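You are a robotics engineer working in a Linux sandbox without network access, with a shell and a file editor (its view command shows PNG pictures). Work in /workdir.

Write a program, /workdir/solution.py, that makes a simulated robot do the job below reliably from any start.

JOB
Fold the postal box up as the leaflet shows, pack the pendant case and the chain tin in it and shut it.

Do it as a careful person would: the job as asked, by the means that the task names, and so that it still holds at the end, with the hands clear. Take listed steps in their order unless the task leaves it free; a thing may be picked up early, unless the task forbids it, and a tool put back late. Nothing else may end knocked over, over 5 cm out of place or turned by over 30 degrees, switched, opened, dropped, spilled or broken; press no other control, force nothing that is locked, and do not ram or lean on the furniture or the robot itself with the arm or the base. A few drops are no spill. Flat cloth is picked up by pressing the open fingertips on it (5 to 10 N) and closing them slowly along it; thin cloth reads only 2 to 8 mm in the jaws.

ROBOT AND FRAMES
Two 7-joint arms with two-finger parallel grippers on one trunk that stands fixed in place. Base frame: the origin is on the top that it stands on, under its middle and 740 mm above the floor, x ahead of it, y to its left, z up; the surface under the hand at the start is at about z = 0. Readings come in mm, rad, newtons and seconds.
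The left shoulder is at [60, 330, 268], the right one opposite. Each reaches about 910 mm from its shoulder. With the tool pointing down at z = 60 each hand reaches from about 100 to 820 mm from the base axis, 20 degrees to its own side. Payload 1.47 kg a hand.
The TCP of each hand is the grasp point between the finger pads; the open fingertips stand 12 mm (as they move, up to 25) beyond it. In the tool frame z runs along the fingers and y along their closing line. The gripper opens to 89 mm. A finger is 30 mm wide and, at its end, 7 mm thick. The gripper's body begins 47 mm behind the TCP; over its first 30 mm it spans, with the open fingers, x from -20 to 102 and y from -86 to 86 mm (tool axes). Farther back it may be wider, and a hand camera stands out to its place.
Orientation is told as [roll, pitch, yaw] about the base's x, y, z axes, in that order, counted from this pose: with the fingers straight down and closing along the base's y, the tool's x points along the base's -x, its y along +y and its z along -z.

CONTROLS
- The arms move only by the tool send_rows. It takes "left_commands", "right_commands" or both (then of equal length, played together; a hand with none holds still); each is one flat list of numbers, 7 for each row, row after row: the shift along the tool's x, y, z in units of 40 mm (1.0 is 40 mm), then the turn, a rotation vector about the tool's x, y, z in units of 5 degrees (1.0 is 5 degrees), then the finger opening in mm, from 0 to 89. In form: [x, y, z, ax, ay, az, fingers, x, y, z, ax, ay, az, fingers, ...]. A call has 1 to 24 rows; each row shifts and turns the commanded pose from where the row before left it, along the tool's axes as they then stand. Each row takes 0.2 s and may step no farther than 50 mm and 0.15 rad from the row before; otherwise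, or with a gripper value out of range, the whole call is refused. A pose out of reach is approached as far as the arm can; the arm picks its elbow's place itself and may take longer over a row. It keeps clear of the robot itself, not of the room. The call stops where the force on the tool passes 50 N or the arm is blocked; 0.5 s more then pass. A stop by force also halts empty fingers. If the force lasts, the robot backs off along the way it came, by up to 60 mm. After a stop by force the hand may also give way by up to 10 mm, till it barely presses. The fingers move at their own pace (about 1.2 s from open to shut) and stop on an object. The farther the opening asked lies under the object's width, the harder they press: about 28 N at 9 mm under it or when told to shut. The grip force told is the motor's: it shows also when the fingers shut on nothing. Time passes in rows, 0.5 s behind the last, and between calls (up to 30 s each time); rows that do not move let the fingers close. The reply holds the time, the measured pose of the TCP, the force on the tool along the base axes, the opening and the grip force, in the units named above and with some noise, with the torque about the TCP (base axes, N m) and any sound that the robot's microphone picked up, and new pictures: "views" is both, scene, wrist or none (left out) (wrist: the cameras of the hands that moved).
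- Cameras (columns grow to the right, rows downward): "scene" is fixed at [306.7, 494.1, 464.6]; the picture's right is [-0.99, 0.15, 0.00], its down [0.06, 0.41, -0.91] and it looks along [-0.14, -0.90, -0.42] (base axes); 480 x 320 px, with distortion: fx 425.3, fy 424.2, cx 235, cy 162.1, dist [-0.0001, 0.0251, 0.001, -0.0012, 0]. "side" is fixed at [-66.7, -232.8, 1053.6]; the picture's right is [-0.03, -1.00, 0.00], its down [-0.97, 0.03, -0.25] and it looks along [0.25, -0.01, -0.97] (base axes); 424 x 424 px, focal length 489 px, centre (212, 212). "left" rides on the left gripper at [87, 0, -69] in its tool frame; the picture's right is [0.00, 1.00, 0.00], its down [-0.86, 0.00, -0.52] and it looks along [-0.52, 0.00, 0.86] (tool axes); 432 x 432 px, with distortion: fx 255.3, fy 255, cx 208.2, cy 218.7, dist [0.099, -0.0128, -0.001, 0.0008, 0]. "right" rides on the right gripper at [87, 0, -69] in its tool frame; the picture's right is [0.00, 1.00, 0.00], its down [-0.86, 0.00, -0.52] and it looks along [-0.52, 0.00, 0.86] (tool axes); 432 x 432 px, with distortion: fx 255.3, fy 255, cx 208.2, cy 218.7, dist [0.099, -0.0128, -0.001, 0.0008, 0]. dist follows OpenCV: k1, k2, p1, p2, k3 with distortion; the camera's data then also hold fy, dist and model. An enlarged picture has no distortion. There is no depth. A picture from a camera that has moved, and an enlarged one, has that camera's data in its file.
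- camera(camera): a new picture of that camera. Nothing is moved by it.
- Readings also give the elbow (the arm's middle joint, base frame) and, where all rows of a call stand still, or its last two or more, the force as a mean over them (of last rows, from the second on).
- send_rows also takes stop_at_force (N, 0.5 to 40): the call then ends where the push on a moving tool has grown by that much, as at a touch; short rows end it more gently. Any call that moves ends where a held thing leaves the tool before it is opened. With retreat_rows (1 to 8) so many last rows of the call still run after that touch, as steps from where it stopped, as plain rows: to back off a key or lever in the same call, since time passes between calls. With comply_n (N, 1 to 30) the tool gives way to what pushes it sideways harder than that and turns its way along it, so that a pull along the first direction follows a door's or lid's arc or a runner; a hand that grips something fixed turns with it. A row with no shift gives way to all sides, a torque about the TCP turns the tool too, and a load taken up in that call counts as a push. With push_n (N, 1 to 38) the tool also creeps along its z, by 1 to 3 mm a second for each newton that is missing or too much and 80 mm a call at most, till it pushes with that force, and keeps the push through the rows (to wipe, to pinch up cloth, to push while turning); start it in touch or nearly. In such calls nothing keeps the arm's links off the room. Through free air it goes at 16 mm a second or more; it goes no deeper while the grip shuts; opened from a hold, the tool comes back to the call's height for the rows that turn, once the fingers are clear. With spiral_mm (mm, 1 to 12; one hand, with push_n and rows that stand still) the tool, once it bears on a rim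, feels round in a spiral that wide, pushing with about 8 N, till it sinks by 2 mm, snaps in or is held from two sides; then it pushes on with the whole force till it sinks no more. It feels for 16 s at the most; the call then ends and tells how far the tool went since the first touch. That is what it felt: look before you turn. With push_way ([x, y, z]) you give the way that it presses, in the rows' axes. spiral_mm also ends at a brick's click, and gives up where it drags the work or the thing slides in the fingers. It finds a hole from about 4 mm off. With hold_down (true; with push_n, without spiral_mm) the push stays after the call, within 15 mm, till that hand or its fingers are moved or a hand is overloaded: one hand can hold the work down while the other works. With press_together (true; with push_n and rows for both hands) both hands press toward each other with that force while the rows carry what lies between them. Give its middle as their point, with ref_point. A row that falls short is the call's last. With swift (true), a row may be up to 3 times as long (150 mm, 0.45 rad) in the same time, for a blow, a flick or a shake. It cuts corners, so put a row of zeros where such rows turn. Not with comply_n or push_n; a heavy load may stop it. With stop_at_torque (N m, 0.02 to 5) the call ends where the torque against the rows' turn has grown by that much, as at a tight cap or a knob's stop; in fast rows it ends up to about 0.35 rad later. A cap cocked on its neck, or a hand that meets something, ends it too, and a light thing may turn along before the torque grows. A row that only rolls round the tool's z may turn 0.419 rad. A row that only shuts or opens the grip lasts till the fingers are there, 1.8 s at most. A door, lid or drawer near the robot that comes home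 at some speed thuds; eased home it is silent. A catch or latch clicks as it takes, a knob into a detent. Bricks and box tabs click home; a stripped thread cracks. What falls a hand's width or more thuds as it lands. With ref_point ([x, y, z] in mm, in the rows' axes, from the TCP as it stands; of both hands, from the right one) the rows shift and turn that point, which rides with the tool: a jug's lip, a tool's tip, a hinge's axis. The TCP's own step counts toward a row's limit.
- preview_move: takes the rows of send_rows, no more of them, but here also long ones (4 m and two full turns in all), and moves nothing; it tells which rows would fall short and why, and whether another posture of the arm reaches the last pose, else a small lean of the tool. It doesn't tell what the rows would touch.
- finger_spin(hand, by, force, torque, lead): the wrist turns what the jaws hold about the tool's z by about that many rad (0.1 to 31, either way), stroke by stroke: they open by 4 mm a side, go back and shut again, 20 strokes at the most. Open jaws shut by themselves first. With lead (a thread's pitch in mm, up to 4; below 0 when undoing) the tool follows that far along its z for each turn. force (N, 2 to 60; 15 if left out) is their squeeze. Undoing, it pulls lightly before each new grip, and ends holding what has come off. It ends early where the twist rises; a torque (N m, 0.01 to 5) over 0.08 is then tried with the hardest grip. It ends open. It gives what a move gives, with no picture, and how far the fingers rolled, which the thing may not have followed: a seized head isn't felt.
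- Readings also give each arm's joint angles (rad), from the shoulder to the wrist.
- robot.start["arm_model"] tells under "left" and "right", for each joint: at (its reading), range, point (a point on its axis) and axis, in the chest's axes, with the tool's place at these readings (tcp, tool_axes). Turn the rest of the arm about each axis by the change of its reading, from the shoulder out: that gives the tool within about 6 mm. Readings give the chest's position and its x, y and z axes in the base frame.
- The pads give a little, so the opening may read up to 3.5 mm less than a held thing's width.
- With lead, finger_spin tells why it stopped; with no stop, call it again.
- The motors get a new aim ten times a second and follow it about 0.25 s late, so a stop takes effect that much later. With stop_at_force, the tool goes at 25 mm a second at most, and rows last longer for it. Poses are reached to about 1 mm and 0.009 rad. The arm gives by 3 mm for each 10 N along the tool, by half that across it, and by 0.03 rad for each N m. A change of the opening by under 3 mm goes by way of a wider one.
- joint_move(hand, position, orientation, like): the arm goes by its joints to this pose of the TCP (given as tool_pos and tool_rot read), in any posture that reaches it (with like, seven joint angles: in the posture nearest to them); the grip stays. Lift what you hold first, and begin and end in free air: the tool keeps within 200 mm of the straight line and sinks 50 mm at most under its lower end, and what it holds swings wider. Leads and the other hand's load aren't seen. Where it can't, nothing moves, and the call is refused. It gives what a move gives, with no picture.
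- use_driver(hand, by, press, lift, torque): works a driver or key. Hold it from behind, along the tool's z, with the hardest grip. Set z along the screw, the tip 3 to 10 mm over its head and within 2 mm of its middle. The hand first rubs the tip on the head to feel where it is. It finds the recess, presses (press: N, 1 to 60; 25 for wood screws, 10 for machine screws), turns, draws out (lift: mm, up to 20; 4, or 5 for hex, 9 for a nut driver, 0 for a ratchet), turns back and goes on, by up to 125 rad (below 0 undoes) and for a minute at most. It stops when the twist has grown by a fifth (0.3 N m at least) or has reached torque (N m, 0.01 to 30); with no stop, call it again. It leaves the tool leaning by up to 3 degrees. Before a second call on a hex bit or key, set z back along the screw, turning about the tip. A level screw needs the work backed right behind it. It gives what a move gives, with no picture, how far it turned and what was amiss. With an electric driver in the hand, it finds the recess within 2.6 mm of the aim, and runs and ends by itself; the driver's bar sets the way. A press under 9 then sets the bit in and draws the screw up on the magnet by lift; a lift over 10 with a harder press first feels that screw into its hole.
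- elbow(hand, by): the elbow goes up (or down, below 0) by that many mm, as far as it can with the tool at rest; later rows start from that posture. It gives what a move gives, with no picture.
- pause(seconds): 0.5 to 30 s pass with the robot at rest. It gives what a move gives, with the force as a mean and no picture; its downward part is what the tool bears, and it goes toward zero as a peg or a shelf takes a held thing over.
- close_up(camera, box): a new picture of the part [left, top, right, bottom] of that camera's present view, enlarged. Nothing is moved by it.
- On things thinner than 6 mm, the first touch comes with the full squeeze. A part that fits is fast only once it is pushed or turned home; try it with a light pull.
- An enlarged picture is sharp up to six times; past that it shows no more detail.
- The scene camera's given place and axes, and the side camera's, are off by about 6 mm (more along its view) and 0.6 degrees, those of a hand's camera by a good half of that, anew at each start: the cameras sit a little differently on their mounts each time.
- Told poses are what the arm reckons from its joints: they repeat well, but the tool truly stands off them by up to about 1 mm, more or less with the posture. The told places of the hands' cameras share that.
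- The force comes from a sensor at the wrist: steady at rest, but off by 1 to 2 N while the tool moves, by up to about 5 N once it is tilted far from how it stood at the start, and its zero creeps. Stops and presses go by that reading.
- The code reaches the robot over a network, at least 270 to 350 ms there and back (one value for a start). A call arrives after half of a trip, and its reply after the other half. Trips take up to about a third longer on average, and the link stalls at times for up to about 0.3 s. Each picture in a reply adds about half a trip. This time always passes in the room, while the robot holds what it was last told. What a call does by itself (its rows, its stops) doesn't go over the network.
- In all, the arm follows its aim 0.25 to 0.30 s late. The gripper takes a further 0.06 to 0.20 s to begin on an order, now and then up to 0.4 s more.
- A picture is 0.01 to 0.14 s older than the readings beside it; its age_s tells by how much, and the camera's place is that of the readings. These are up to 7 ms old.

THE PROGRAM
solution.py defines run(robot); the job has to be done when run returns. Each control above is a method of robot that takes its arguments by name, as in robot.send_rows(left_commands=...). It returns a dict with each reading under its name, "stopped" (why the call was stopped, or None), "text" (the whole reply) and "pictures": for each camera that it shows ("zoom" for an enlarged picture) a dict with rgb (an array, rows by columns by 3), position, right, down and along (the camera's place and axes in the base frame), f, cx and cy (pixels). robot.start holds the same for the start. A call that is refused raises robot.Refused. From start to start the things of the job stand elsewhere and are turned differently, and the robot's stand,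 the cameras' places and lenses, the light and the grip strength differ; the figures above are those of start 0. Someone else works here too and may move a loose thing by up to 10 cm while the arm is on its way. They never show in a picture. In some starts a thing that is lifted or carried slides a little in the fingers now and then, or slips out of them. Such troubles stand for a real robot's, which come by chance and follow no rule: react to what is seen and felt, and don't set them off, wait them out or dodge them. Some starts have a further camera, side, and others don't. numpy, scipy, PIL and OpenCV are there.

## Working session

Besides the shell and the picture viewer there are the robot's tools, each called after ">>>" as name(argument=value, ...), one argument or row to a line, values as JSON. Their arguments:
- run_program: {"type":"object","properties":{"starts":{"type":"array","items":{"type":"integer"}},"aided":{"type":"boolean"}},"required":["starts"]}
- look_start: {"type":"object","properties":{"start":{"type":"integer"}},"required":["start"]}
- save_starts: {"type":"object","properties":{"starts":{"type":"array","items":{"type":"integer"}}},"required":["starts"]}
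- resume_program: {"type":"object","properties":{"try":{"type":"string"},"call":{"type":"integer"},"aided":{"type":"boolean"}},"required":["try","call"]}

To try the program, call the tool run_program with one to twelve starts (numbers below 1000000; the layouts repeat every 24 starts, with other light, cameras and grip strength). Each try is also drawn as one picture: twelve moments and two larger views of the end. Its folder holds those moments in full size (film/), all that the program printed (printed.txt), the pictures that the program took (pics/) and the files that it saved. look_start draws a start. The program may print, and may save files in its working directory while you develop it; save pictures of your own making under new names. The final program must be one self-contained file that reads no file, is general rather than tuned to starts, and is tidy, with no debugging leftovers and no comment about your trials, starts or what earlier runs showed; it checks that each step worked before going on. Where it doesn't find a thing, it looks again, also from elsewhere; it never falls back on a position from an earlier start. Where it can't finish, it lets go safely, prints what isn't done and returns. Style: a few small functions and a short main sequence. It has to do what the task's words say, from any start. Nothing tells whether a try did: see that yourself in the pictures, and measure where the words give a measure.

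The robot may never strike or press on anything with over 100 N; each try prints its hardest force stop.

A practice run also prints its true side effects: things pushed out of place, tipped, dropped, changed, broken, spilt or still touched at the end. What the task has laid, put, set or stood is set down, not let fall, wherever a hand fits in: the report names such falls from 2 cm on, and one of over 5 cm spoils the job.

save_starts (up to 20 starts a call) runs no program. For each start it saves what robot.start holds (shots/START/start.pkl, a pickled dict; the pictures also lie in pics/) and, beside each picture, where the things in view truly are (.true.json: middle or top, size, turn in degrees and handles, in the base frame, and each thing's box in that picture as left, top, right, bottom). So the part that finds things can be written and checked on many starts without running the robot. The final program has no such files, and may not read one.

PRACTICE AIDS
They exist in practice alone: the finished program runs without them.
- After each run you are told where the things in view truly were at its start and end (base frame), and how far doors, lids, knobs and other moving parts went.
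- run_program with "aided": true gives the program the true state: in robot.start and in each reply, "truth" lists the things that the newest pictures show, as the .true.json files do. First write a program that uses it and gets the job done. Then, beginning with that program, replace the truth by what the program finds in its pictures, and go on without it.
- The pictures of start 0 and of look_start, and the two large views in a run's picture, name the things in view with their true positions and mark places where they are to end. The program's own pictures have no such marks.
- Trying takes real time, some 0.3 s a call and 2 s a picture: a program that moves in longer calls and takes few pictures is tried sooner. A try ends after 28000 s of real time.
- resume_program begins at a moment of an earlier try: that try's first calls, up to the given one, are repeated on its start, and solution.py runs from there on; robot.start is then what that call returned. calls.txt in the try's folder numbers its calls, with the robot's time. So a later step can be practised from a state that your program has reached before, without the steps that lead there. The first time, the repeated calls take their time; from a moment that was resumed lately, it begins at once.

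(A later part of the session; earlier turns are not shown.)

View /workdir/v/sides.png

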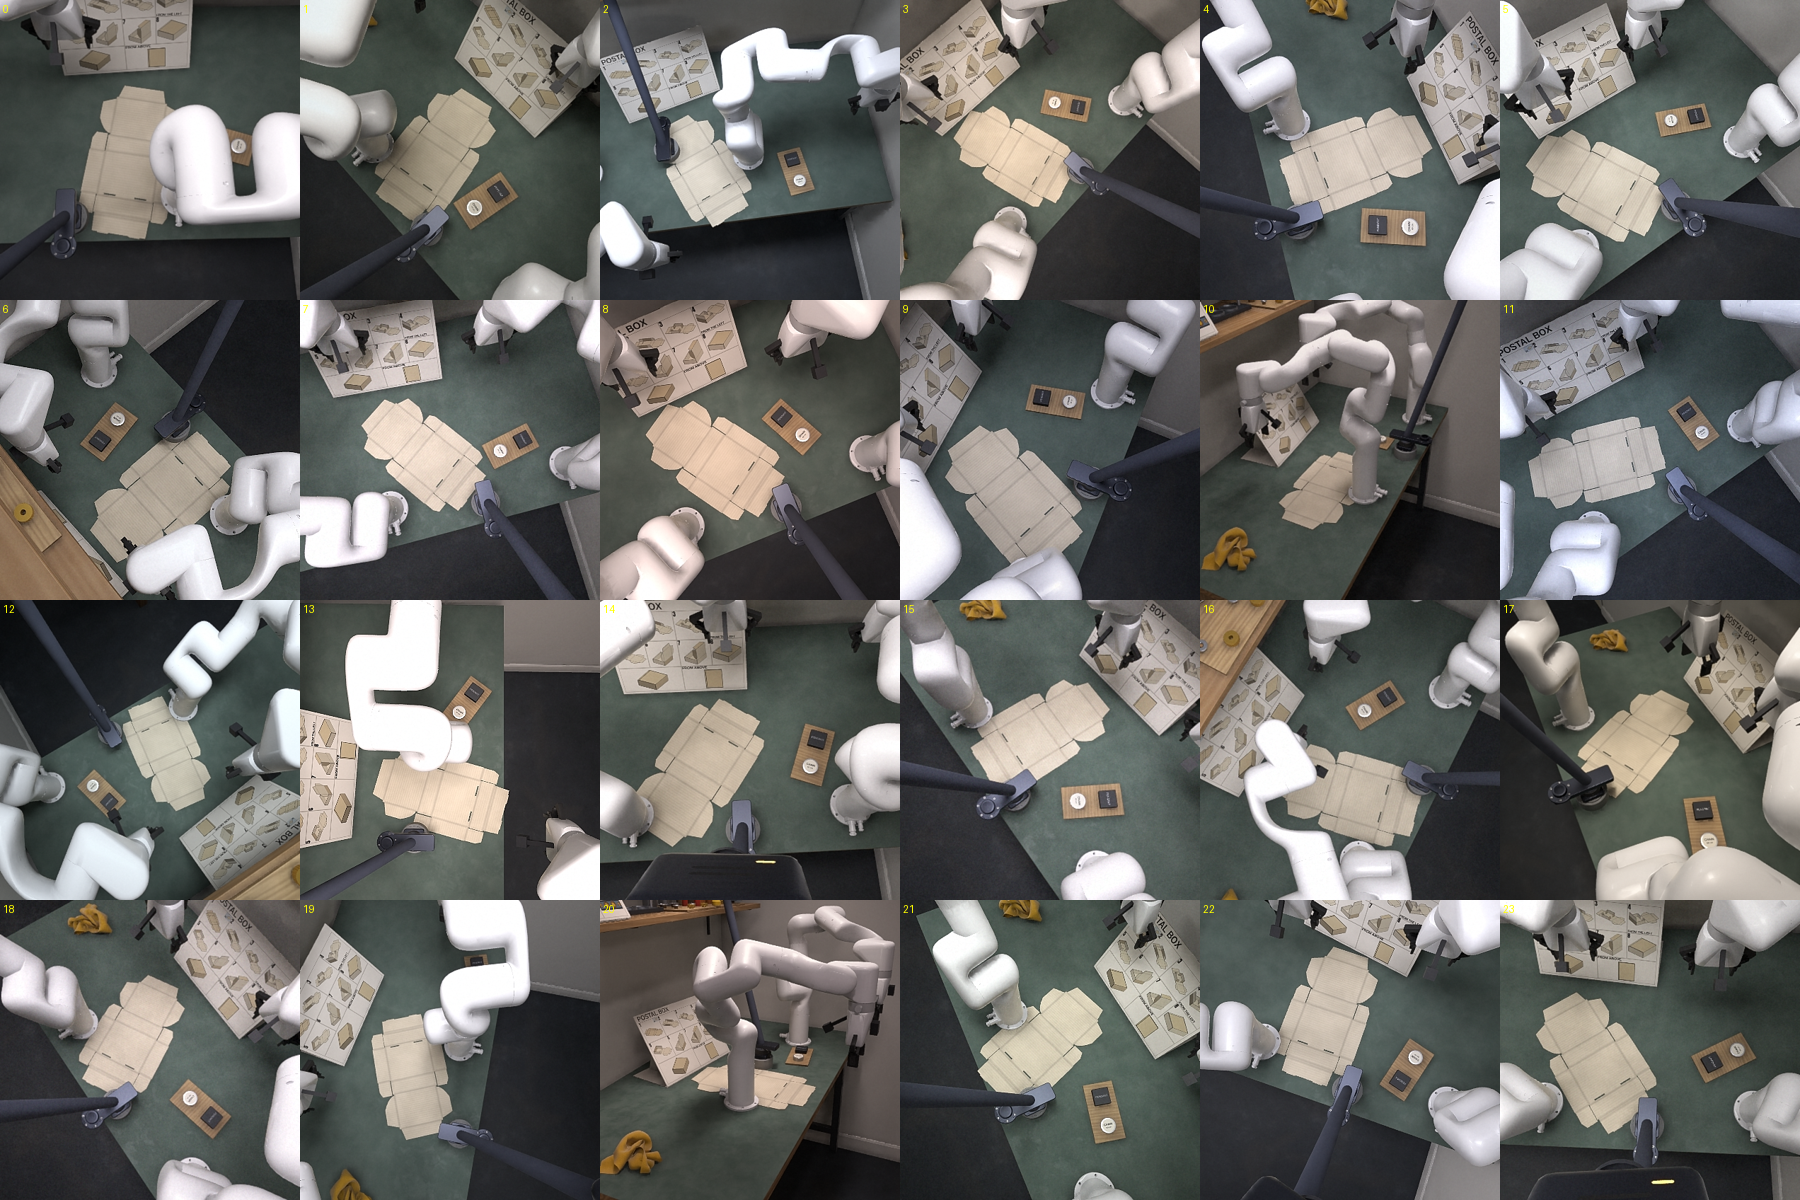

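```bash
cd /workdir; cat > solution.py <<'EOF'
import numpy as np, json
def run(robot):
    print(robot.start.get('truth'))
    r = robot.close_up(camera='scene', box=[270,60,420,215])
    r = robot.close_up(camera='scene', box=[280,65,350,135])
    r = robot.close_up(camera='scene', box=[340,70,410,140])
    print(r['text'])
    print({k:(v if k!='rgb' else v.shape) for k,v in r['pictures']['zoom'].items()})
    r = robot.close_up(camera='right', box=[150,130,432,412])
    r = robot.camera(camera='right')
    print(r['text'])
    print(dir(robot))
EOF
```

```text
(no output)
```

>>> run_program(
  starts=[1],
  aided=true,
)

```text
start 1: the program ran to its end; ended at 3 s after 5 calls; force stops 0; side effects: none; picture: runs/003_start1/film.png
truly, at the start (base frame, mm): postal box middle [145.0, 158.0, 2.0], turned -79.0 degrees; pendant case middle [245.0, -72.0, 19.0], turned -101.0 degrees; postal box inside top [147.0, 159.0, 3.0], turned -79.0 degrees; chain tin middle [153.0, -55.0, 18.0], turned -101.0 degrees; postal box leaflet middle [581.0, 172.0, 133.0], turned -93.0 degrees; postal box right lid wing middle [353.0, 96.0, 2.0], turned to 0.0 degrees (shut 90.0, open 0.0); postal box lid flap middle [417.0, 211.0, 2.0], turned to 0.0 degrees (shut 90.0, open 0.0); postal box left lid wing middle [315.0, 294.0, 2.0], turned to 0.0 degrees (shut 90.0, open 0.0); postal box lid middle [331.0, 194.0, 2.0], turned to 0.0 degrees (shut 90.0, open 0.0); postal box right back ear middle [261.0, 67.0, 2.0], turned to 0.0 degrees (shut 90.0, open 0.0); postal box left back ear middle [219.0, 287.0, 2.0], turned to 0.0 degrees (shut 90.0, open 0.0); postal box back wall middle [241.0, 177.0, 2.0], turned to -0.0 degrees (shut 90.0, open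 0.0); order board middle [199.0, -64.0, 5.0], turned -101.0 degrees
truly, at the end (base frame, mm): postal box middle [145.0, 158.0, 2.0], turned -79.0 degrees; pendant case middle [245.0, -72.0, 19.0], turned -101.0 degrees; postal box inside top [147.0, 159.0, 3.0], turned -79.0 degrees; chain tin middle [153.0, -55.0, 18.0], turned -101.0 degrees; postal box leaflet middle [581.0, 172.0, 133.0], turned -93.0 degrees; postal box right lid wing middle [353.0, 96.0, 2.0], turned to 0.0 degrees (shut 90.0, open 0.0); postal box lid flap middle [417.0, 211.0, 2.0], turned to 0.0 degrees (shut 90.0, open 0.0); postal box left lid wing middle [315.0, 294.0, 2.0], turned to 0.0 degrees (shut 90.0, open 0.0); postal box lid middle [331.0, 194.0, 2.0], turned to 0.0 degrees (shut 90.0, open 0.0); postal box right back ear middle [261.0, 67.0, 2.0], turned to 0.0 degrees (shut 90.0, open 0.0); postal box left back ear middle [219.0, 287.0, 2.0], turned to 0.0 degrees (shut 90.0, open 0.0); postal box back wall middle [241.0, 177.0, 2.0], turned to -0.0 degrees (shut 90.0, open 0.0); order board middle [199.0, -64.0, 5.0], turned -101.0 degrees
truly, parts that move: postal box right lid wing turns from 90 (shut) to 0 (open) degrees: 0 at the start, 0 to 0 on the way, 0 at the end; postal box lid flap turns from 90 (shut) to 0 (open) degrees: 0 at the start, 0 to 0 on the way, 0 at the end; postal box left lid wing turns from 90 (shut) to 0 (open) degrees: 0 at the start, 0 to 0 on the way, 0 at the end; postal box lid turns from 90 (shut) to 0 (open) degrees: 0 at the start, 0 to 0 on the way, 0 at the end; postal box right back ear turns from 90 (shut) to 0 (open) degrees: 0 at the start, 0 to 0 on the way, 0 at the end; postal box left back ear turns from 90 (shut) to 0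 (open) degrees: 0 at the start, 0 to 0 on the way, 0 at the end; postal box back wall turns from 90 (shut) to 0 (open) degrees: -0 at the start, -0 to -0 on the way, -0 at the end
': [9.0, 27.0]}, {'name': 'postal box leaflet', 'centre': [581.0, 172.0, 133.0], 'size': [420.0, 193.0, 265.0], 'yaw': -93.0, 'tilt': 0, 'foot_top_z': [0.0, 265.0]}, {'name': 'postal box right lid wing', 'centre': [353.0, 96.0, 2.0], 'handles': [[368.0, 82.0, 2.0]], 'moves': 'turns', 'axis': [-0.98, -0.19, 0.0], 'pivot': [347.0, 114.0, 2.0], 'now': 0.0, 'shut_open': [90.0, 0.0]}, {'name': 'postal box lid flap', 'centre': [417.0, 211.0, 2.0], 'handles': [[430.0, 214.0, 2.0]], 'moves': 'turns', 'axis': [0.19, -0.98, 0.0], 'pivot': [396.0, 207.0, 2.0], 'now': 0.0, 'shut_open': [90.0, 0.0]}, {'name': 'postal box left lid wing', 'centre': [315.0, 294.0, 2.0], 'handles': [[324.0, 312.0, 2.0]], 'moves': 'turns', 'axis': [0.98, 0.19, 0.0], 'pivot': [315.0, 275.0, 2.0], 'now': 0.0, 'shut_open': [90.0, 0.0]}, {'name': 'postal box lid', 'centre': [331.0, 194.0, 2.0], 'moves': 'turns', 'axis': [0.19, -0.98, 0.0], 'pivot': [265.0, 182.0, 2.0], 'now': 0.0, 'shut_open': [90.0, 0.0]}, {'name': 'postal box right back ear', 'centre': [261.0, 67.0, 2.0], 'handles': [[282.0, 75.0, 2.0]], 'moves': 'turns', 'axis': [0.19, -0.98, 0.0], 'pivot': [234.0, 61.0, 2.0], 'now': 0.0, 'shut_open': [90.0, 0.0]}, {'name': 'postal box left back ear', 'centre': [219.0, 287.0, 2.0], 'handles': [[242.0, 281.0, 2.0]], 'moves': 'turns', 'axis': [0.19, -0.98, 0.0], 'pivot': [191.0, 282.0, 2.0], 'now': 0.0, 'shut_open': [90.0, 0.0]}, {'name': 'postal box back wall', 'centre': [241.0, 177.0, 2.0], 'moves': 'turns', 'axis': [0.19, -0.98, 0.0], 'pivot': [215.0, 172.0, 2.0], 'now': -0.0, 'shut_open': [90.0, 0.0]}, {'name': 'order board',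 'centre': [199.0, -64.0, 5.0], 'size': [100.0, 190.0, 9.0], 'yaw': -101.0, 'tilt': 0, 'foot_top_z': [0.0, 9.0]}]
4.55 times; it has an f, cx and cy of its own
{'position': array([-380. , -371.7,  399.5]), 'right': array([ 0.6907, -0.7232,  0.    ]), 'down': array([-0.2314, -0.221 , -0.9474]), 'along': array([ 0.6852,  0.6544, -0.3199]), 'f': 1986.8, 'cx': -398.4, 'cy': 421.0, 'age_s': 0.048, 'rgb': (320, 480, 3)}
taken
['Refused', '__class__', '__delattr__', '__dict__', '__dir__', '__doc__', '__eq__', '__firstlineno__', '__format__', '__ge__', '__getattr__', '__getattribute__', '__getstate__', '__gt__', '__hash__', '__init__', '__init_subclass__', '__le__', '__lt__', '__module__', '__ne__', '__new__', '__reduce__', '__reduce_ex__', '__repr__', '__setattr__', '__sizeof__', '__static_attributes__', '__str__', '__subclasshook__', '__weakref__', '_answer', '_n', 'start']
```

```bash
cd /workdir; ls -R runs/003_start1; cat runs/003_start1/calls.txt; python3 -c "
from PIL import Image
import glob
fs=sorted(glob.glob('runs/003_start1/pics/*zoom*.png'))
ims=[Image.open(f) for f in fs]
W=Image.new('RGB',(1920,1280))
for i,im in enumerate(ims): W.paste(im.resize((im.width*2,im.height*2),Image.LANCZOS) if i<3 else im.rotate(180).resize((640,640),Image.LANCZOS),((i%2)*960,(i//2)*640))
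W.save('v/leaf.png')
"
```

```text
runs/003_start1:
calls.txt
film
film.png
pics
printed.txt
solution.py

runs/003_start1/film:
00_0s.png
01_0s.png
02_0s.png
03_0s.png
04_0s.png
05_0s.png
06_3s.png
07_3s.png
08_3s.png
09_3s.png
10_3s.png
11_3s.png

runs/003_start1/pics:
000_left.json
000_left.png
000_right.json
000_right.png
000_scene.json
000_scene.png
000_side.json
000_side.png
001_zoom.json
001_zoom.png
002_zoom.json
002_zoom.png
003_zoom.json
003_zoom.png
004_zoom.json
004_zoom.png
005_right.json
005_right.png
1 0.2 s close_up
2 0.7 s close_up
3 1.2 s close_up
4 1.7 s close_up
5 2.3 s camera
```

View /workdir/v/leaf.png

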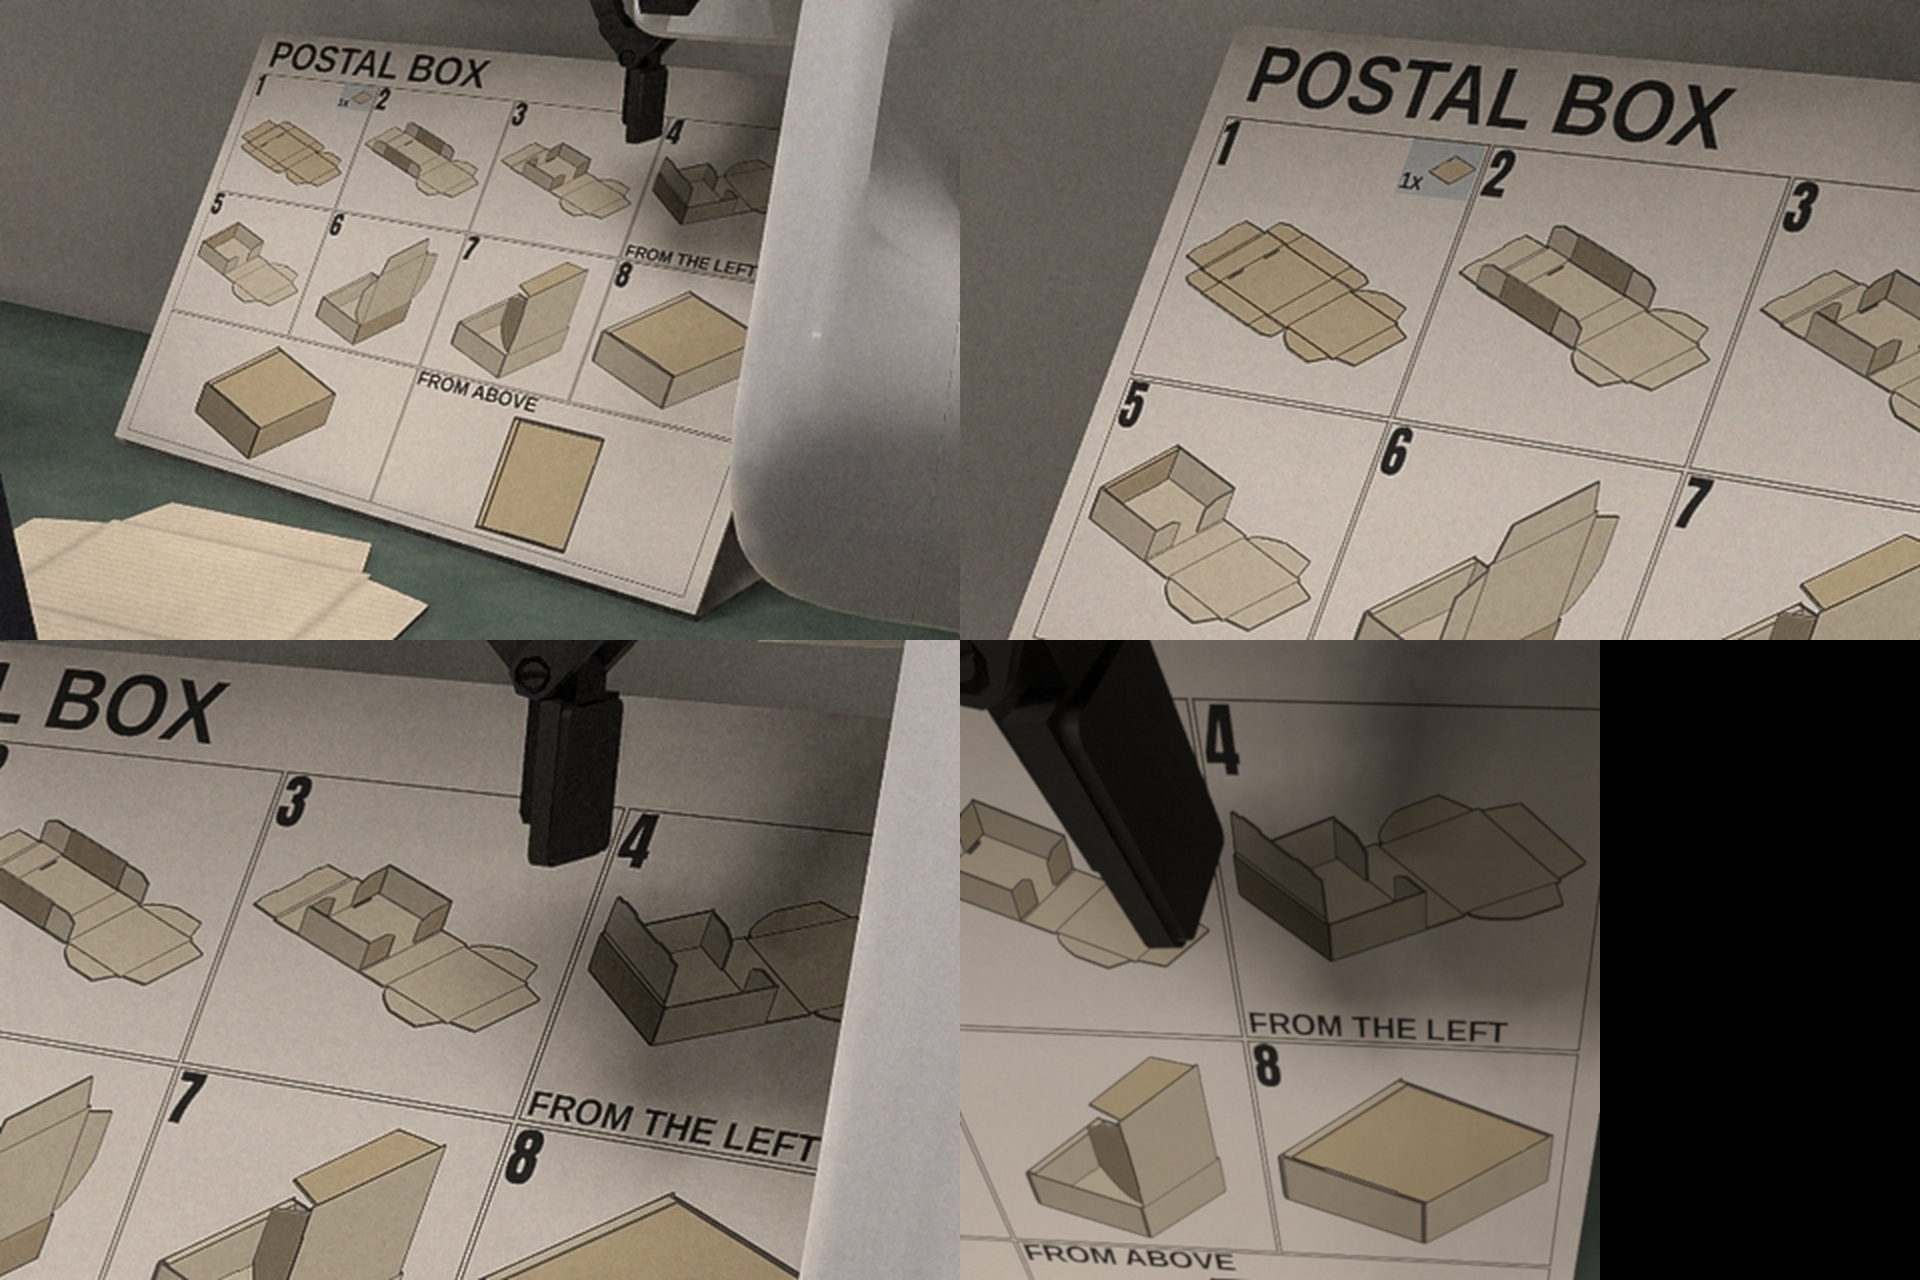

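```bash
cd /workdir; cat > geo.py <<'EOF'
import json,pickle,numpy as np,collections
acc=collections.defaultdict(list)
for s in range(24):
    th={}
    for c in ['scene','left','right','side']:
        d=json.load(open(f'shots/{s}/pics/000_{c}.true.json'))
        for t in d['things']: th[t['name']]=t
    b=th['postal box']
    # better yaw from far part
    far=th.get('postal box lid flap') or th.get('postal box lid')
    c=np.array(b['centre'][:2])
    if far is None: continue
    d=np.array(far['centre'][:2])-c
    a=np.arctan2(d[1],d[0])-np.pi/2
    R=np.array([[np.cos(a),-np.sin(a)],[np.sin(a),np.cos(a)]])
    for n,t in th.items():
        if n.startswith('postal box') and 'leaflet' not in n:
            f=lambda p:(np.array(p[:2])-c)@R
            row=list(f(t.get('centre',t.get('top'))))
            if 'pivot' in t: row+=list(f(t['pivot']))+list(np.array(t['axis'][:2])@R)+list(t['shut_open'])
            if 'handles' in t: row+=list(f(t['handles'][0]))
            acc[n].append(row)
np.set_printoptions(precision=1,suppress=True,linewidth=150)
for n,v in sorted(acc.items()):
    L=max(map(len,v)); v=[r for r in v if len(r)==L]
    print(n,len(v),np.mean(v,0),np.std(v,0).max().round(1))
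EOF
python3 geo.py
```

```text
postal box 20 [0. 0.] 0.0
postal box back wall 20 [ 0.1 97.4 -0.2 71.6  1.   0.  90.   0. ] 0.4
postal box front wall 2 [ -0.2 -97.6  -0.4 -71.8  -1.    0.   90.    0. ] 0.6
postal box inner wall 1 [  -0.6 -155.1   -0.2 -130.    -1.    -0.    90.     0.    -0.3 -172. ] 0.0
postal box inside 20 [0.  1.9] 0.4
postal box left back ear 18 [-112.1   96.9 -112.8   68.5    1.     0.    90.     0.  -101.8  118.9] 0.4
postal box left front ear 3 [-111.9  -97.1 -112.6  -67.7   -1.    -0.    90.     0.  -101.9 -119.6] 0.5
postal box left lid wing 19 [-101.2  192.5  -82.   189.5   -0.     1.    90.     0.  -117.   204.6] 0.4
postal box left side 13 [-112.2    0.2  -86.4    0.1   -0.     1.    90.     0. ] 0.4
postal box lid 20 [  0.  189.4   0.  122.6   1.    0.   90.    0. ] 0.5
postal box lid flap 20 [  0.  276.8  -0.1 255.7   1.    0.   90.    0.   -0.  290.7] 0.4
postal box right back ear 19 [112.1  96.8 112.7  68.3   1.    0.   90.    0.  107.6 118.8] 0.5
postal box right front ear 9 [ 111.9  -97.6  112.6  -68.3   -1.    -0.    90.     0.   107.4 -120.4] 0.6
postal box right lid wing 20 [101.2 192.3  82.  189.3   0.   -1.   90.    0.  117.  204.4] 0.5
postal box right side 16 [112.1  -0.1  86.6   0.1   0.   -1.   90.    0. ] 0.5
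postal box wall top 1 [   0.5 -126.7   -0.1 -123.2   -1.     0.    90.     0. ] 0.0
```

```bash
cd /workdir; cat > lib0.py <<'EOF'
import numpy as np, pickle, os, cv2
from scipy.spatial.transform import Rotation as Rot
np.set_printoptions(precision=1,suppress=True,linewidth=160)
DOWN=np.diag([-1.,1,-1])
def rx(d): return Rot.from_euler('x',d,degrees=True).as_matrix()
def ry(d): return Rot.from_euler('y',d,degrees=True).as_matrix()
def rz(d): return Rot.from_euler('z',d,degrees=True).as_matrix()
def read_pose(r,h):
    return np.array(r[h+'_tool_pos'],float), Rot.from_euler('xyz',r[h+'_tool_rot']).as_matrix()@DOWN
class Arms:
    def __init__(s,robot):
        s.robot=robot; s.r=robot.start; s.cmd={}; s.grip={}
        for h in ('left','right'):
            s.cmd[h]=read_pose(s.r,h); s.grip[h]=min(89,max(0,s.r[h+'_opening']))
    def sync(s,h): s.cmd[h]=read_pose(s.r,h)
    def rows(s,h,way,step=40,turn=0.13):
        p,R=s.cmd[h]; g=s.grip[h]; out=[]
        for w in way:
            p1=np.array(w[0],float) if w[0] is not None else p; R1=w[1] if len(w)>1 and w[1] is not None else R; g1=w[2] if len(w)>2 else g
            rv=Rot.from_matrix(R.T@R1).as_rotvec()
            n=max(1,int(np.ceil(max(np.linalg.norm(p1-p)/step,np.linalg.norm(rv)/turn))))
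            for i in range(n):
                Ri=R@Rot.from_rotvec(rv*i/n).as_matrix()
                out.append(list(Ri.T@(p1-p)/n/40)+list(np.degrees(rv/n)/5)+[g1])
            p,R,g=p1,R1,g1
        return out,(p,R),g
    def go(s,step=40,turn=0.13,views='none',left=None,right=None,log=True,**kw):
        ways={h:w for h,w in (('left',left),('right',right)) if w}
        rows={}
        for h,w in ways.items():
            rows[h],s.cmd[h],s.grip[h]=s.rows(h,w,step,turn)
        n=max(map(len,rows.values()))
        for h in rows: rows[h]+= [[0]*6+[s.grip[h]]]*(n-len(rows[h]))
        for i in range(0,n,24):
            a={h+'_commands':[float(x) for r in rows[h][i:i+24] for x in r] for h in rows}
            s.r=s.robot.send_rows(views=views if i+24>=n else 'none',**a,**kw)
            if s.r['stopped']: break
        for h in ways:
            p,R=read_pose(s.r,h)
            if log: print(f"#{s.robot._n} t{s.r['t']:.0f} {h[0]} p{p} e{p-s.cmd[h][0]} a{np.degrees(Rot.from_matrix(R@s.cmd[h][1].T).as_rotvec())} F{np.array(s.r[h+'_force'])} g{s.r[h+'_opening']}",s.r['stopped'] or '', s.r.get('sound') or '')
            if s.r['stopped']: s.sync(h)
        return s.r
    def jm(s,h,p,R,like=None):
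        kw={} if like is None else {'like':[float(x) for x in like]}
        s.r=s.robot.joint_move(hand=h,position=[float(x) for x in p],orientation=[float(x) for x in Rot.from_matrix(R@DOWN.T).as_euler('xyz')],**kw)
        s.cmd[h]=(np.array(p,float),R)
        print('jm',h,np.array(s.r[h+'_tool_pos']),np.degrees(s.r[h+'_joint angles']),s.r['stopped'] or '')
def things(r): return {t['name'].replace('postal box ','') :t for t in r.get('truth',[])}
def angles(r): return {n:t['now'] for n,t in things(r).items() if 'now' in t}
def project(pic,P):
    P=np.atleast_2d(P)-pic['position']
    c=np.stack([P@pic['right'],P@pic['down'],P@pic['along']],-1)
    x,y=c[...,0]/c[...,2],c[...,1]/c[...,2]
    if 'dist' in pic:
        k1,k2,p1,p2,k3=pic['dist']; r2=x*x+y*y; k=1+k1*r2+k2*r2**2+k3*r2**3
        x,y=x*k+2*p1*x*y+p2*(r2+2*x*x), y*k+p1*(r2+2*y*y)+2*p2*x*y
    return np.stack([pic['f']*x+pic['cx'],pic.get('fy',pic['f'])*y+pic['cy']],-1)
def zoom(robot,cam,pic,P,rad):
    c=project(pic,P)[0]; d=np.linalg.norm(np.array(P)-pic['position']); w=pic['f']*rad/d
    H,W=pic['rgb'].shape[:2]; h=w*H/W
    w=min(w,W/2);h=min(h,H/2)
    c=np.clip(c,[w,h],[W-w,H-h])
    return robot.close_up(camera=cam,box=[int(c[0]-w),int(c[1]-h),int(c[0]+w),int(c[1]+h)])
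EOF
cat > solution.py <<'EOF'
import sys,os
print(os.getcwd(), os.listdir('.'))
sys.path.insert(0,'/workdir')
from lib0 import *
def run(robot):
    A=Arms(robot)
    b=things(robot.start)['postal box']
    c=np.array([*b['centre'][:2],0]); B=rz(b['yaw'])
    for v in (190,0,-60):
        cam=c+B@[0,v,0]+[0,0,330]
        R=rz(-20)@ry(31.2)@DOWN
        p=cam-R@[87,0,-69]
        r=A.go(left=[(p,R,89)],views='wrist')
        print(r['text'])
        for bx in ([30,30,230,230],[200,30,400,230],[30,200,230,400],[200,200,400,400]):
            robot.close_up(camera='left',box=bx)
EOF
```

```text
(no output)
```

>>> run_program(
  starts=[7],
  aided=true,
)

```text
start 7: the program ran to its end; ended at 11 s after 15 calls; force stops 0; side effects: none; picture: runs/004_start7/film.png
truly, at the start (base frame, mm): postal box middle [186.0, 140.0, 2.0], turned -54.0 degrees; pendant case middle [184.0, -195.0, 19.0], turned -168.0 degrees; postal box inside top [188.0, 141.0, 3.0], turned -54.0 degrees; chain tin middle [163.0, -103.0, 18.0], turned -168.0 degrees; postal box leaflet middle [601.0, 235.0, 133.0], turned -94.0 degrees; postal box lid flap middle [409.0, 304.0, 2.0], turned to 0.0 degrees (shut 90.0, open 0.0); postal box right lid wing middle [401.0, 173.0, 2.0], turned to 0.0 degrees (shut 90.0, open 0.0); postal box lid middle [338.0, 252.0, 2.0], turned to 0.0 degrees (shut 90.0, open 0.0); postal box left lid wing middle [281.0, 335.0, 2.0], turned to 0.0 degrees (shut 90.0, open 0.0); postal box right back ear middle [331.0, 107.0, 2.0], turned to 0.0 degrees (shut 90.0, open 0.0); postal box right side middle [253.0, 49.0, 2.0], turned to -0.0 degrees (shut 90.0, open 0.0); postal box back wall middle [264.0, 197.0, 2.0], turned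 to -0.0 degrees (shut 90.0, open 0.0); order board middle [173.0, -149.0, 5.0], turned -168.0 degrees; postal box right front ear middle [174.0, -8.0, 2.0], turned to -0.0 degrees (shut 90.0, open 0.0); postal box left back ear middle [197.0, 287.0, 2.0], turned to 0.0 degrees (shut 90.0, open 0.0)
truly, at the end (base frame, mm): postal box middle [186.0, 140.0, 2.0], turned -54.0 degrees; pendant case middle [184.0, -195.0, 19.0], turned -168.0 degrees; postal box inside top [188.0, 141.0, 3.0], turned -54.0 degrees; chain tin middle [163.0, -103.0, 18.0], turned -168.0 degrees; postal box front wall middle [108.0, 82.0, 2.0], turned to -0.0 degrees (shut 90.0, open 0.0); postal box right side middle [253.0, 49.0, 2.0], turned to -0.0 degrees (shut 90.0, open 0.0); postal box wall top middle [85.0, 65.0, 2.0], turned to -0.0 degrees (shut 90.0, open 0.0); postal box right front ear middle [174.0, -8.0, 2.0], turned to -0.0 degrees (shut 90.0, open 0.0); postal box inner wall middle [62.0, 48.0, 2.0], turned to -0.0 degrees (shut 90.0, open 0.0); postal box back wall middle [264.0, 197.0, 2.0], turned to -0.0 degrees (shut 90.0, open 0.0); postal box left side middle [119.0, 230.0, 2.0], turned to -0.0 degrees (shut 90.0, open 0.0); postal box left front ear middle [41.0, 172.0, 2.0], turned to -0.0 degrees (shut 90.0, open 0.0); postal box right back ear middle [331.0, 107.0, 2.0], turned to 0.0 degrees (shut 90.0, open 0.0); postal box left back ear middle [197.0, 287.0, 2.0], turned to 0.0 degrees (shut 90.0, open 0.0); postal box lid middle [338.0, 252.0, 2.0], turned to 0.0 degrees (shut 90.0, open 0.0); order board middle [173.0, -149.0, 5.0], turned -168.0 degrees
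truly, parts that move: postal box lid flap turns from 90 (shut) to 0 (open) degrees: 0 at the start, 0 to 0 on the way, 0 at the end; postal box right lid wing turns from 90 (shut) to 0 (open) degrees: 0 at the start, 0 to 0 on the way, 0 at the end; postal box lid turns from 90 (shut) to 0 (open) degrees: 0 at the start, 0 to 0 on the way, 0 at the end; postal box left lid wing turns from 90 (shut) to 0 (open) degrees: 0 at the start, 0 to 0 on the way, 0 at the end; postal box right back ear turns from 90 (shut) to 0 (open) degrees: 0 at the start, 0 to 0 on the way, 0 at the end; postal box right side turns from 90 (shut) to 0 (open) degrees: -0 at the start, -0 to -0 on the way, -0 at the end; postal box back wall turns from 90 (shut) to 0 (open) degrees: -0 at the start, -0 to -0 on the way, -0 at the end; postal box right front ear turns from 90 (shut) to 0 (open) degrees: -0 at the start, -0 to -0 on the way, -0 at the end
38.1 226. ] e[-0.2 -0.4  0.1] a[-0.  -0.1  0. ] F[-0.3 -0.5 -1.6] g88.8  
t: 1.7
left_tool_pos: [375.9, 238.1, 226.0]
left_tool_rot: [0.0, 0.543, -0.349]
left_force: [-0.3, -0.5, -1.6]
left_wrist_torque: [0.09, 0.07, -0.03]
left_opening: 88.8
left_grasp_force: 0.2
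left_joint angles: [2.023, -0.731, -1.415, 2.007, -0.478, 1.824, -2.625]
left_elbow: [189.9, 478.2, 492.0]
right_tool_pos: [450.9, -104.3, 268.8]
right_tool_rot: [0.0, 0.0, 0.0]
right_force: [0.0, -0.1, 0.0]
right_wrist_torque: [0.02, 0.0, 0.0]
right_opening: 88.8
right_grasp_force: 0.1
right_joint angles: [0.476, -0.084, 0.045, 2.016, 0.003, 1.21, -2.621]
right_elbow: [83.3, -315.0, 564.3]
left joints allow a turn about the tool's z of: [1.396, -6.283]
chest position: [-0.1, 0.0, 268.1]
chest axes: [[1.0, 0.0, 0.0], [0.0, 1.0, 0.0], [0.0, 0.0, 1.0]]
#7 t6 l p[221.7 126.5 225.9] e[-0.6 -0.3 -0. ] a[ 0.1 -0.1  0.1] F[-0.1 -0.9 -0.9] g88.8  
t: 5.5
left_tool_pos: [221.7, 126.5, 225.9]
left_tool_rot: [0.003, 0.543, -0.346]
left_force: [-0.1, -0.9, -0.9]
left_wrist_torque: [0.11, 0.05, -0.06]
left_opening: 88.8
left_grasp_force: 0.1
left_joint angles: [2.005, -0.712, -1.08, 2.33, -0.225, 1.614, -2.274]
left_elbow: [175.0, 467.1, 506.1]
right_tool_pos: [450.9, -104.3, 268.8]
right_tool_rot: [0.0, 0.0, 0.0]
right_force: [0.0, 0.0, 0.0]
right_wrist_torque: [0.02, 0.01, 0.01]
right_opening: 88.8
right_grasp_force: 0.2
right_joint angles: [0.478, -0.084, 0.045, 2.016, 0.003, 1.21, -2.621]
right_elbow: [83.3, -315.0, 564.3]
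left joints allow a turn about the tool's z of: [1.745, -5.76]
chest position: [-0.1, 0.0, 268.1]
chest axes: [[1.0, 0.0, 0.0], [0.0, 1.0, 0.0], [0.0, 0.0, 1.0]]
#12 t9 l p[173.3  91.3 226.1] e[-0.5 -0.2  0.2] a[ 0.1 -0.1  0.1] F[-0.2 -0.9 -1.3] g88.8  
t: 8.8
left_tool_pos: [173.3, 91.3, 226.1]
left_tool_rot: [0.003, 0.544, -0.346]
left_force: [-0.2, -0.9, -1.3]
left_wrist_torque: [0.13, 0.05, -0.05]
left_opening: 88.8
left_grasp_force: 0.0
left_joint angles: [2.07, -0.67, -1.014, 2.374, -0.131, 1.529, -2.185]
left_elbow: [176.1, 449.0, 515.1]
right_tool_pos: [450.9, -104.2, 268.8]
right_tool_rot: [0.0, 0.0, 0.0]
right_force: [0.0, -0.2, 0.1]
right_wrist_torque: [0.04, -0.01, 0.0]
right_opening: 88.8
right_grasp_force: 0.0
right_joint angles: [0.478, -0.084, 0.045, 2.016, 0.003, 1.21, -2.621]
right_elbow: [83.3, -315.0, 564.3]
left joints allow a turn about the tool's z of: [1.92, -5.76]
chest position: [-0.1, 0.0, 268.1]
chest axes: [[1.0, 0.0, 0.0], [0.0, 1.0, 0.0], [0.0, 0.0, 1.0]]
```

```bash
cd /workdir; head -c 300 runs/004_start7/printed.txt; echo; cat > tools.py <<'EOF'
import json,glob,numpy as np,cv2,sys,os
from PIL import Image, ImageDraw
def load(f):
    d=json.load(open(f[:-4]+'.json'))
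    d={k:(np.array(v) if isinstance(v,list) else v) for k,v in d.items()}
    d['rgb']=np.array(Image.open(f).convert('RGB')); return d
def last(k=0): return sorted(glob.glob('/workdir/runs/*'),key=lambda s:int(os.path.basename(s).split('_')[0]))[-1-k]
def sheet(files,out,cols=4,w=480):
    ims=[]
    for f in files:
        im=Image.open(f).convert('RGB'); im=im.resize((w,int(im.height*w/im.width)),Image.LANCZOS)
        ImageDraw.Draw(im).text((3,3),os.path.basename(f),fill=(255,255,0)); ims.append(im)
    rows=[ims[i:i+cols] for i in range(0,len(ims),cols)]
    H=[max(i.height for i in r) for r in rows]
    S=Image.new('RGB',(w*min(cols,len(ims)),sum(H))); y=0
    for r,h in zip(rows,H):
        for j,im in enumerate(r): S.paste(im,(j*w,y))
        y+=h
    S.save(out)
if __name__=='__main__':
    pat=sys.argv[1] if len(sys.argv)>1 else '*'
    fs=[f for f in sorted(glob.glob(last()+'/pics/'+pat+'.png')) if not os.path.basename(f).startswith('000')]
    sheet(fs,'/workdir/v/s.png',int(sys.argv[2]) if len(sys.argv)>2 else 4,int(sys.argv[3]) if len(sys.argv)>3 else 400)
EOF
cat > ortho.py <<'EOF'
from tools import *; from lib0 import *
c=np.array([186,140,0.]); B=rz(-53.8)
S=3
u,v=np.meshgrid(np.arange(-160,160,1/S),np.arange(-200,320,1/S),indexing='ij')
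P=np.stack([u,v,np.full_like(u,3)],-1)@B.T+c
best=np.full(u.shape,1e9); out=np.zeros(u.shape+(3,),np.uint8)
for f in sorted(glob.glob('runs/004_start7/pics/*zoom.png')):
    p=load(f); q=project(p,P).astype(np.float32)
    im=cv2.remap(p['rgb'],q[...,0],q[...,1],cv2.INTER_CUBIC)
    sc=np.linalg.norm((P-p['position'])[...,:2]-np.array([0,0]),axis=-1)
    sc[(q.min(-1)<2)|(q.max(-1)>429)]=1e9
    sc[im.max(-1)<30]+=1000
    m=sc<best; out[m]=im[m]; best[m]=sc[m]
im=Image.fromarray(out); d=ImageDraw.Draw(im)
for x in range(-200,320,20):
    d.line([((x+200)*S,0),((x+200)*S,8)],fill=(255,255,0)); d.text(((x+200)*S,10),str(x),fill=(255,255,0))
for x in range(-160,160,20):
    d.line([(0,(x+160)*S),(8,(x+160)*S)],fill=(255,255,0)); d.text((10,(x+160)*S),str(x),fill=(255,255,0))
im.save('v/ortho.png')
EOF
python3 ortho.py
```

```text
/workdir/runs/004_start7 ['.link', 'solution.py', 'printed.txt', 'pics']
#2 t2 l p[375.9 238.1 226. ] e[-0.2 -0.4  0.1] a[-0.  -0.1  0. ] F[-0.3 -0.5 -1.6] g88.8  
t: 1.7
left_tool_pos: [375.9, 238.1, 226.0]
left_tool_rot: [0.0, 0.543, -0.349]
left_force: [-0.3, -0.5, -1.6]
left_wrist_torque: [0.09,
```

View /workdir/v/ortho.png

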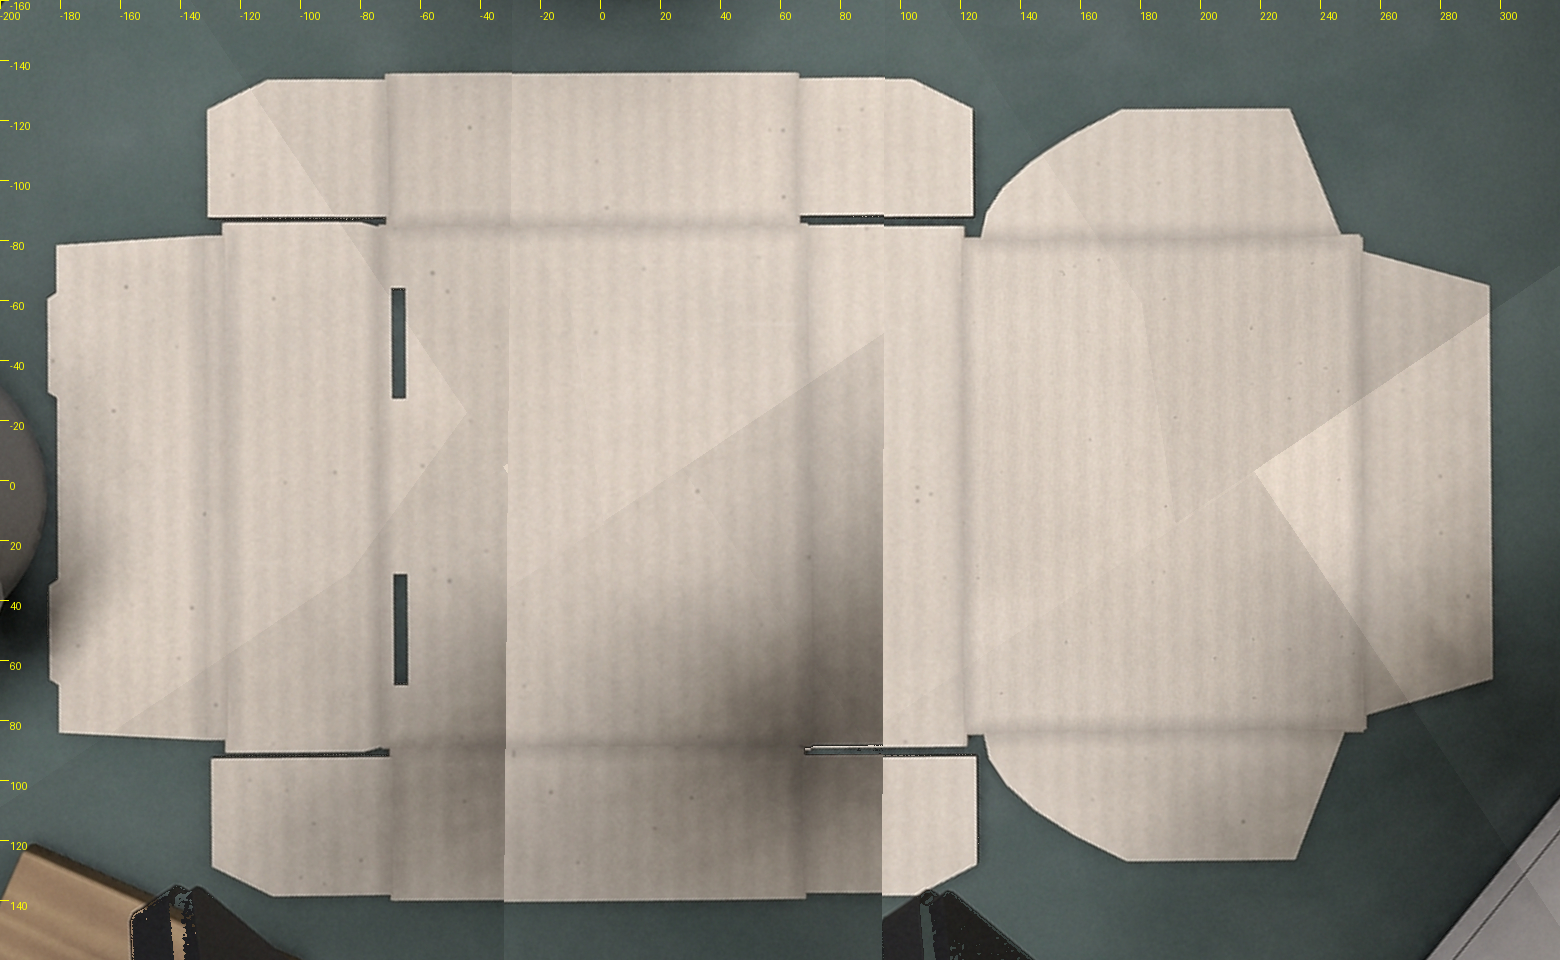

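```bash
cd /workdir; cat > solution.py <<'EOF'
import sys,os
sys.path.insert(0,'/workdir')
from lib0 import *
def run(robot):
    A=Arms(robot)
    # right hand looks level at the left hand
    P=np.array([330,60,150.])
    R=rz(90)@ry(-58.8)@DOWN
    cam=P+[0,-330,0]
    A.go(right=[(cam-R@[87,0,-69],R,89)],left=[(P,rz(0)@DOWN,89)])
    pic=robot.camera(camera='right')['pictures']['right']
    for yaw,g in ((0,89),(-90,89),(-90,45),(-90,0),(0,0)):
        A.go(left=[(P,rz(yaw)@DOWN,g)]+[(None,)]*7)
        zoom(robot,'right',pic,P+[0,0,60],130)
        zoom(robot,'right',pic,P+[0,0,10],62)
EOF
```

```text
(no output)
```

>>> run_program(
  starts=[7],
)

```text
start 7: the program ran to its end; ended at 27 s after 17 calls; force stops 0; side effects: none; picture: runs/005_start7/film.png
truly, at the start (base frame, mm): postal box middle [186.0, 140.0, 2.0], turned -54.0 degrees; pendant case middle [184.0, -195.0, 19.0], turned -168.0 degrees; postal box inside top [188.0, 141.0, 3.0], turned -54.0 degrees; chain tin middle [163.0, -103.0, 18.0], turned -168.0 degrees; postal box leaflet middle [601.0, 235.0, 133.0], turned -94.0 degrees; postal box lid flap middle [409.0, 304.0, 2.0], turned to 0.0 degrees (shut 90.0, open 0.0); postal box right lid wing middle [401.0, 173.0, 2.0], turned to 0.0 degrees (shut 90.0, open 0.0); postal box lid middle [338.0, 252.0, 2.0], turned to 0.0 degrees (shut 90.0, open 0.0); postal box left lid wing middle [281.0, 335.0, 2.0], turned to 0.0 degrees (shut 90.0, open 0.0); postal box right back ear middle [331.0, 107.0, 2.0], turned to 0.0 degrees (shut 90.0, open 0.0); postal box right side middle [253.0, 49.0, 2.0], turned to -0.0 degrees (shut 90.0, open 0.0); postal box back wall middle [264.0, 197.0, 2.0], turned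 to -0.0 degrees (shut 90.0, open 0.0); order board middle [173.0, -149.0, 5.0], turned -168.0 degrees; postal box right front ear middle [174.0, -8.0, 2.0], turned to -0.0 degrees (shut 90.0, open 0.0); postal box left back ear middle [197.0, 287.0, 2.0], turned to 0.0 degrees (shut 90.0, open 0.0)
truly, at the end (base frame, mm): postal box middle [186.0, 140.0, 2.0], turned -54.0 degrees; pendant case middle [184.0, -195.0, 19.0], turned -168.0 degrees; postal box inside top [188.0, 141.0, 3.0], turned -54.0 degrees; chain tin middle [163.0, -103.0, 18.0], turned -168.0 degrees; postal box right back ear middle [331.0, 107.0, 2.0], turned to 0.0 degrees (shut 90.0, open 0.0); postal box right side middle [253.0, 49.0, 2.0], turned to -0.0 degrees (shut 90.0, open 0.0); postal box right lid wing middle [401.0, 173.0, 2.0], turned to 0.0 degrees (shut 90.0, open 0.0); postal box back wall middle [264.0, 197.0, 2.0], turned to -0.0 degrees (shut 90.0, open 0.0); postal box right front ear middle [174.0, -8.0, 2.0], turned to -0.0 degrees (shut 90.0, open 0.0); postal box lid middle [338.0, 252.0, 2.0], turned to 0.0 degrees (shut 90.0, open 0.0); postal box front wall middle [108.0, 82.0, 2.0], turned to -0.0 degrees (shut 90.0, open 0.0); postal box wall top middle [85.0, 65.0, 2.0], turned to -0.0 degrees (shut 90.0, open 0.0); postal box lid flap middle [409.0, 304.0, 2.0], turned to 0.0 degrees (shut 90.0, open 0.0); postal box left back ear middle [197.0, 287.0, 2.0], turned to 0.0 degrees (shut 90.0, open 0.0); order board middle [173.0, -149.0, 5.0], turned -168.0 degrees; postal box left side middle [119.0, 230.0, 2.0], turned to -0.0 degrees (shut 90.0, open 0.0)
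truly, parts that move: postal box lid flap turns from 90 (shut) to 0 (open) degrees: 0 at the start, 0 to 0 on the way, 0 at the end; postal box right lid wing turns from 90 (shut) to 0 (open) degrees: 0 at the start, 0 to 0 on the way, 0 at the end; postal box lid turns from 90 (shut) to 0 (open) degrees: 0 at the start, 0 to 0 on the way, 0 at the end; postal box left lid wing turns from 90 (shut) to 0 (open) degrees: 0 at the start, 0 to 0 on the way, 0 at the end; postal box right back ear turns from 90 (shut) to 0 (open) degrees: 0 at the start, 0 to 0 on the way, 0 at the end; postal box right side turns from 90 (shut) to 0 (open) degrees: -0 at the start, -0 to -0 on the way, -0 at the end; postal box back wall turns from 90 (shut) to 0 (open) degrees: -0 at the start, -0 to -0 on the way, -0 at the end; postal box right front ear turns from 90 (shut) to 0 (open) degrees: -0 at the start, -0 to -0 on the way, -0 at the end
#2 t2 l p[425.  171.3 192.6] e[ 95.  111.3  42.6] a[-0.2  0.1 -0.6] F[-2.2 -3.  -0.4] g88.8 stopped in row 7 (right hand): the arm was blocked (forearm on something outside); the commanded pose is now the measured one 
#2 t2 r p[ 412.5 -128.3  239.2] e[82.5 37.6 50.5] a[-31.1  29.6 -53.9] F[-0.6  0.2  0.2] g88.8 stopped in row 7 (right hand): the arm was blocked (forearm on something outside); the commanded pose is now the measured one 
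#4 t5 l p[334.3  63.5 149.9] e[ 4.3  3.5 -0.1] a[ 0.1 -0.3  0.8] F[ 0.1 -0.1  0.1] g88.8  
#7 t11 l p[334.5  63.3 149.4] e[ 4.5  3.3 -0.6] a[ 0.4 -0.2  0.8] F[-0.1 -0.1  0. ] g88.8  
#10 t15 l p[334.4  63.5 149.5] e[ 4.4  3.5 -0.5] a[ 0.3 -0.2  0.8] F[ 0.  -0.1  0. ] g45.1  
#13 t20 l p[334.5  63.6 149.4] e[ 4.5  3.6 -0.6] a[ 0.3 -0.2  0.8] F[ 0.  -0.1 -0.2] g0.0  
#16 t25 l p[334.5  63.2 149.6] e[ 4.5  3.2 -0.4] a[ 0.3 -0.1  0.7] F[-0.1  0.  -0.1] g0.0
```

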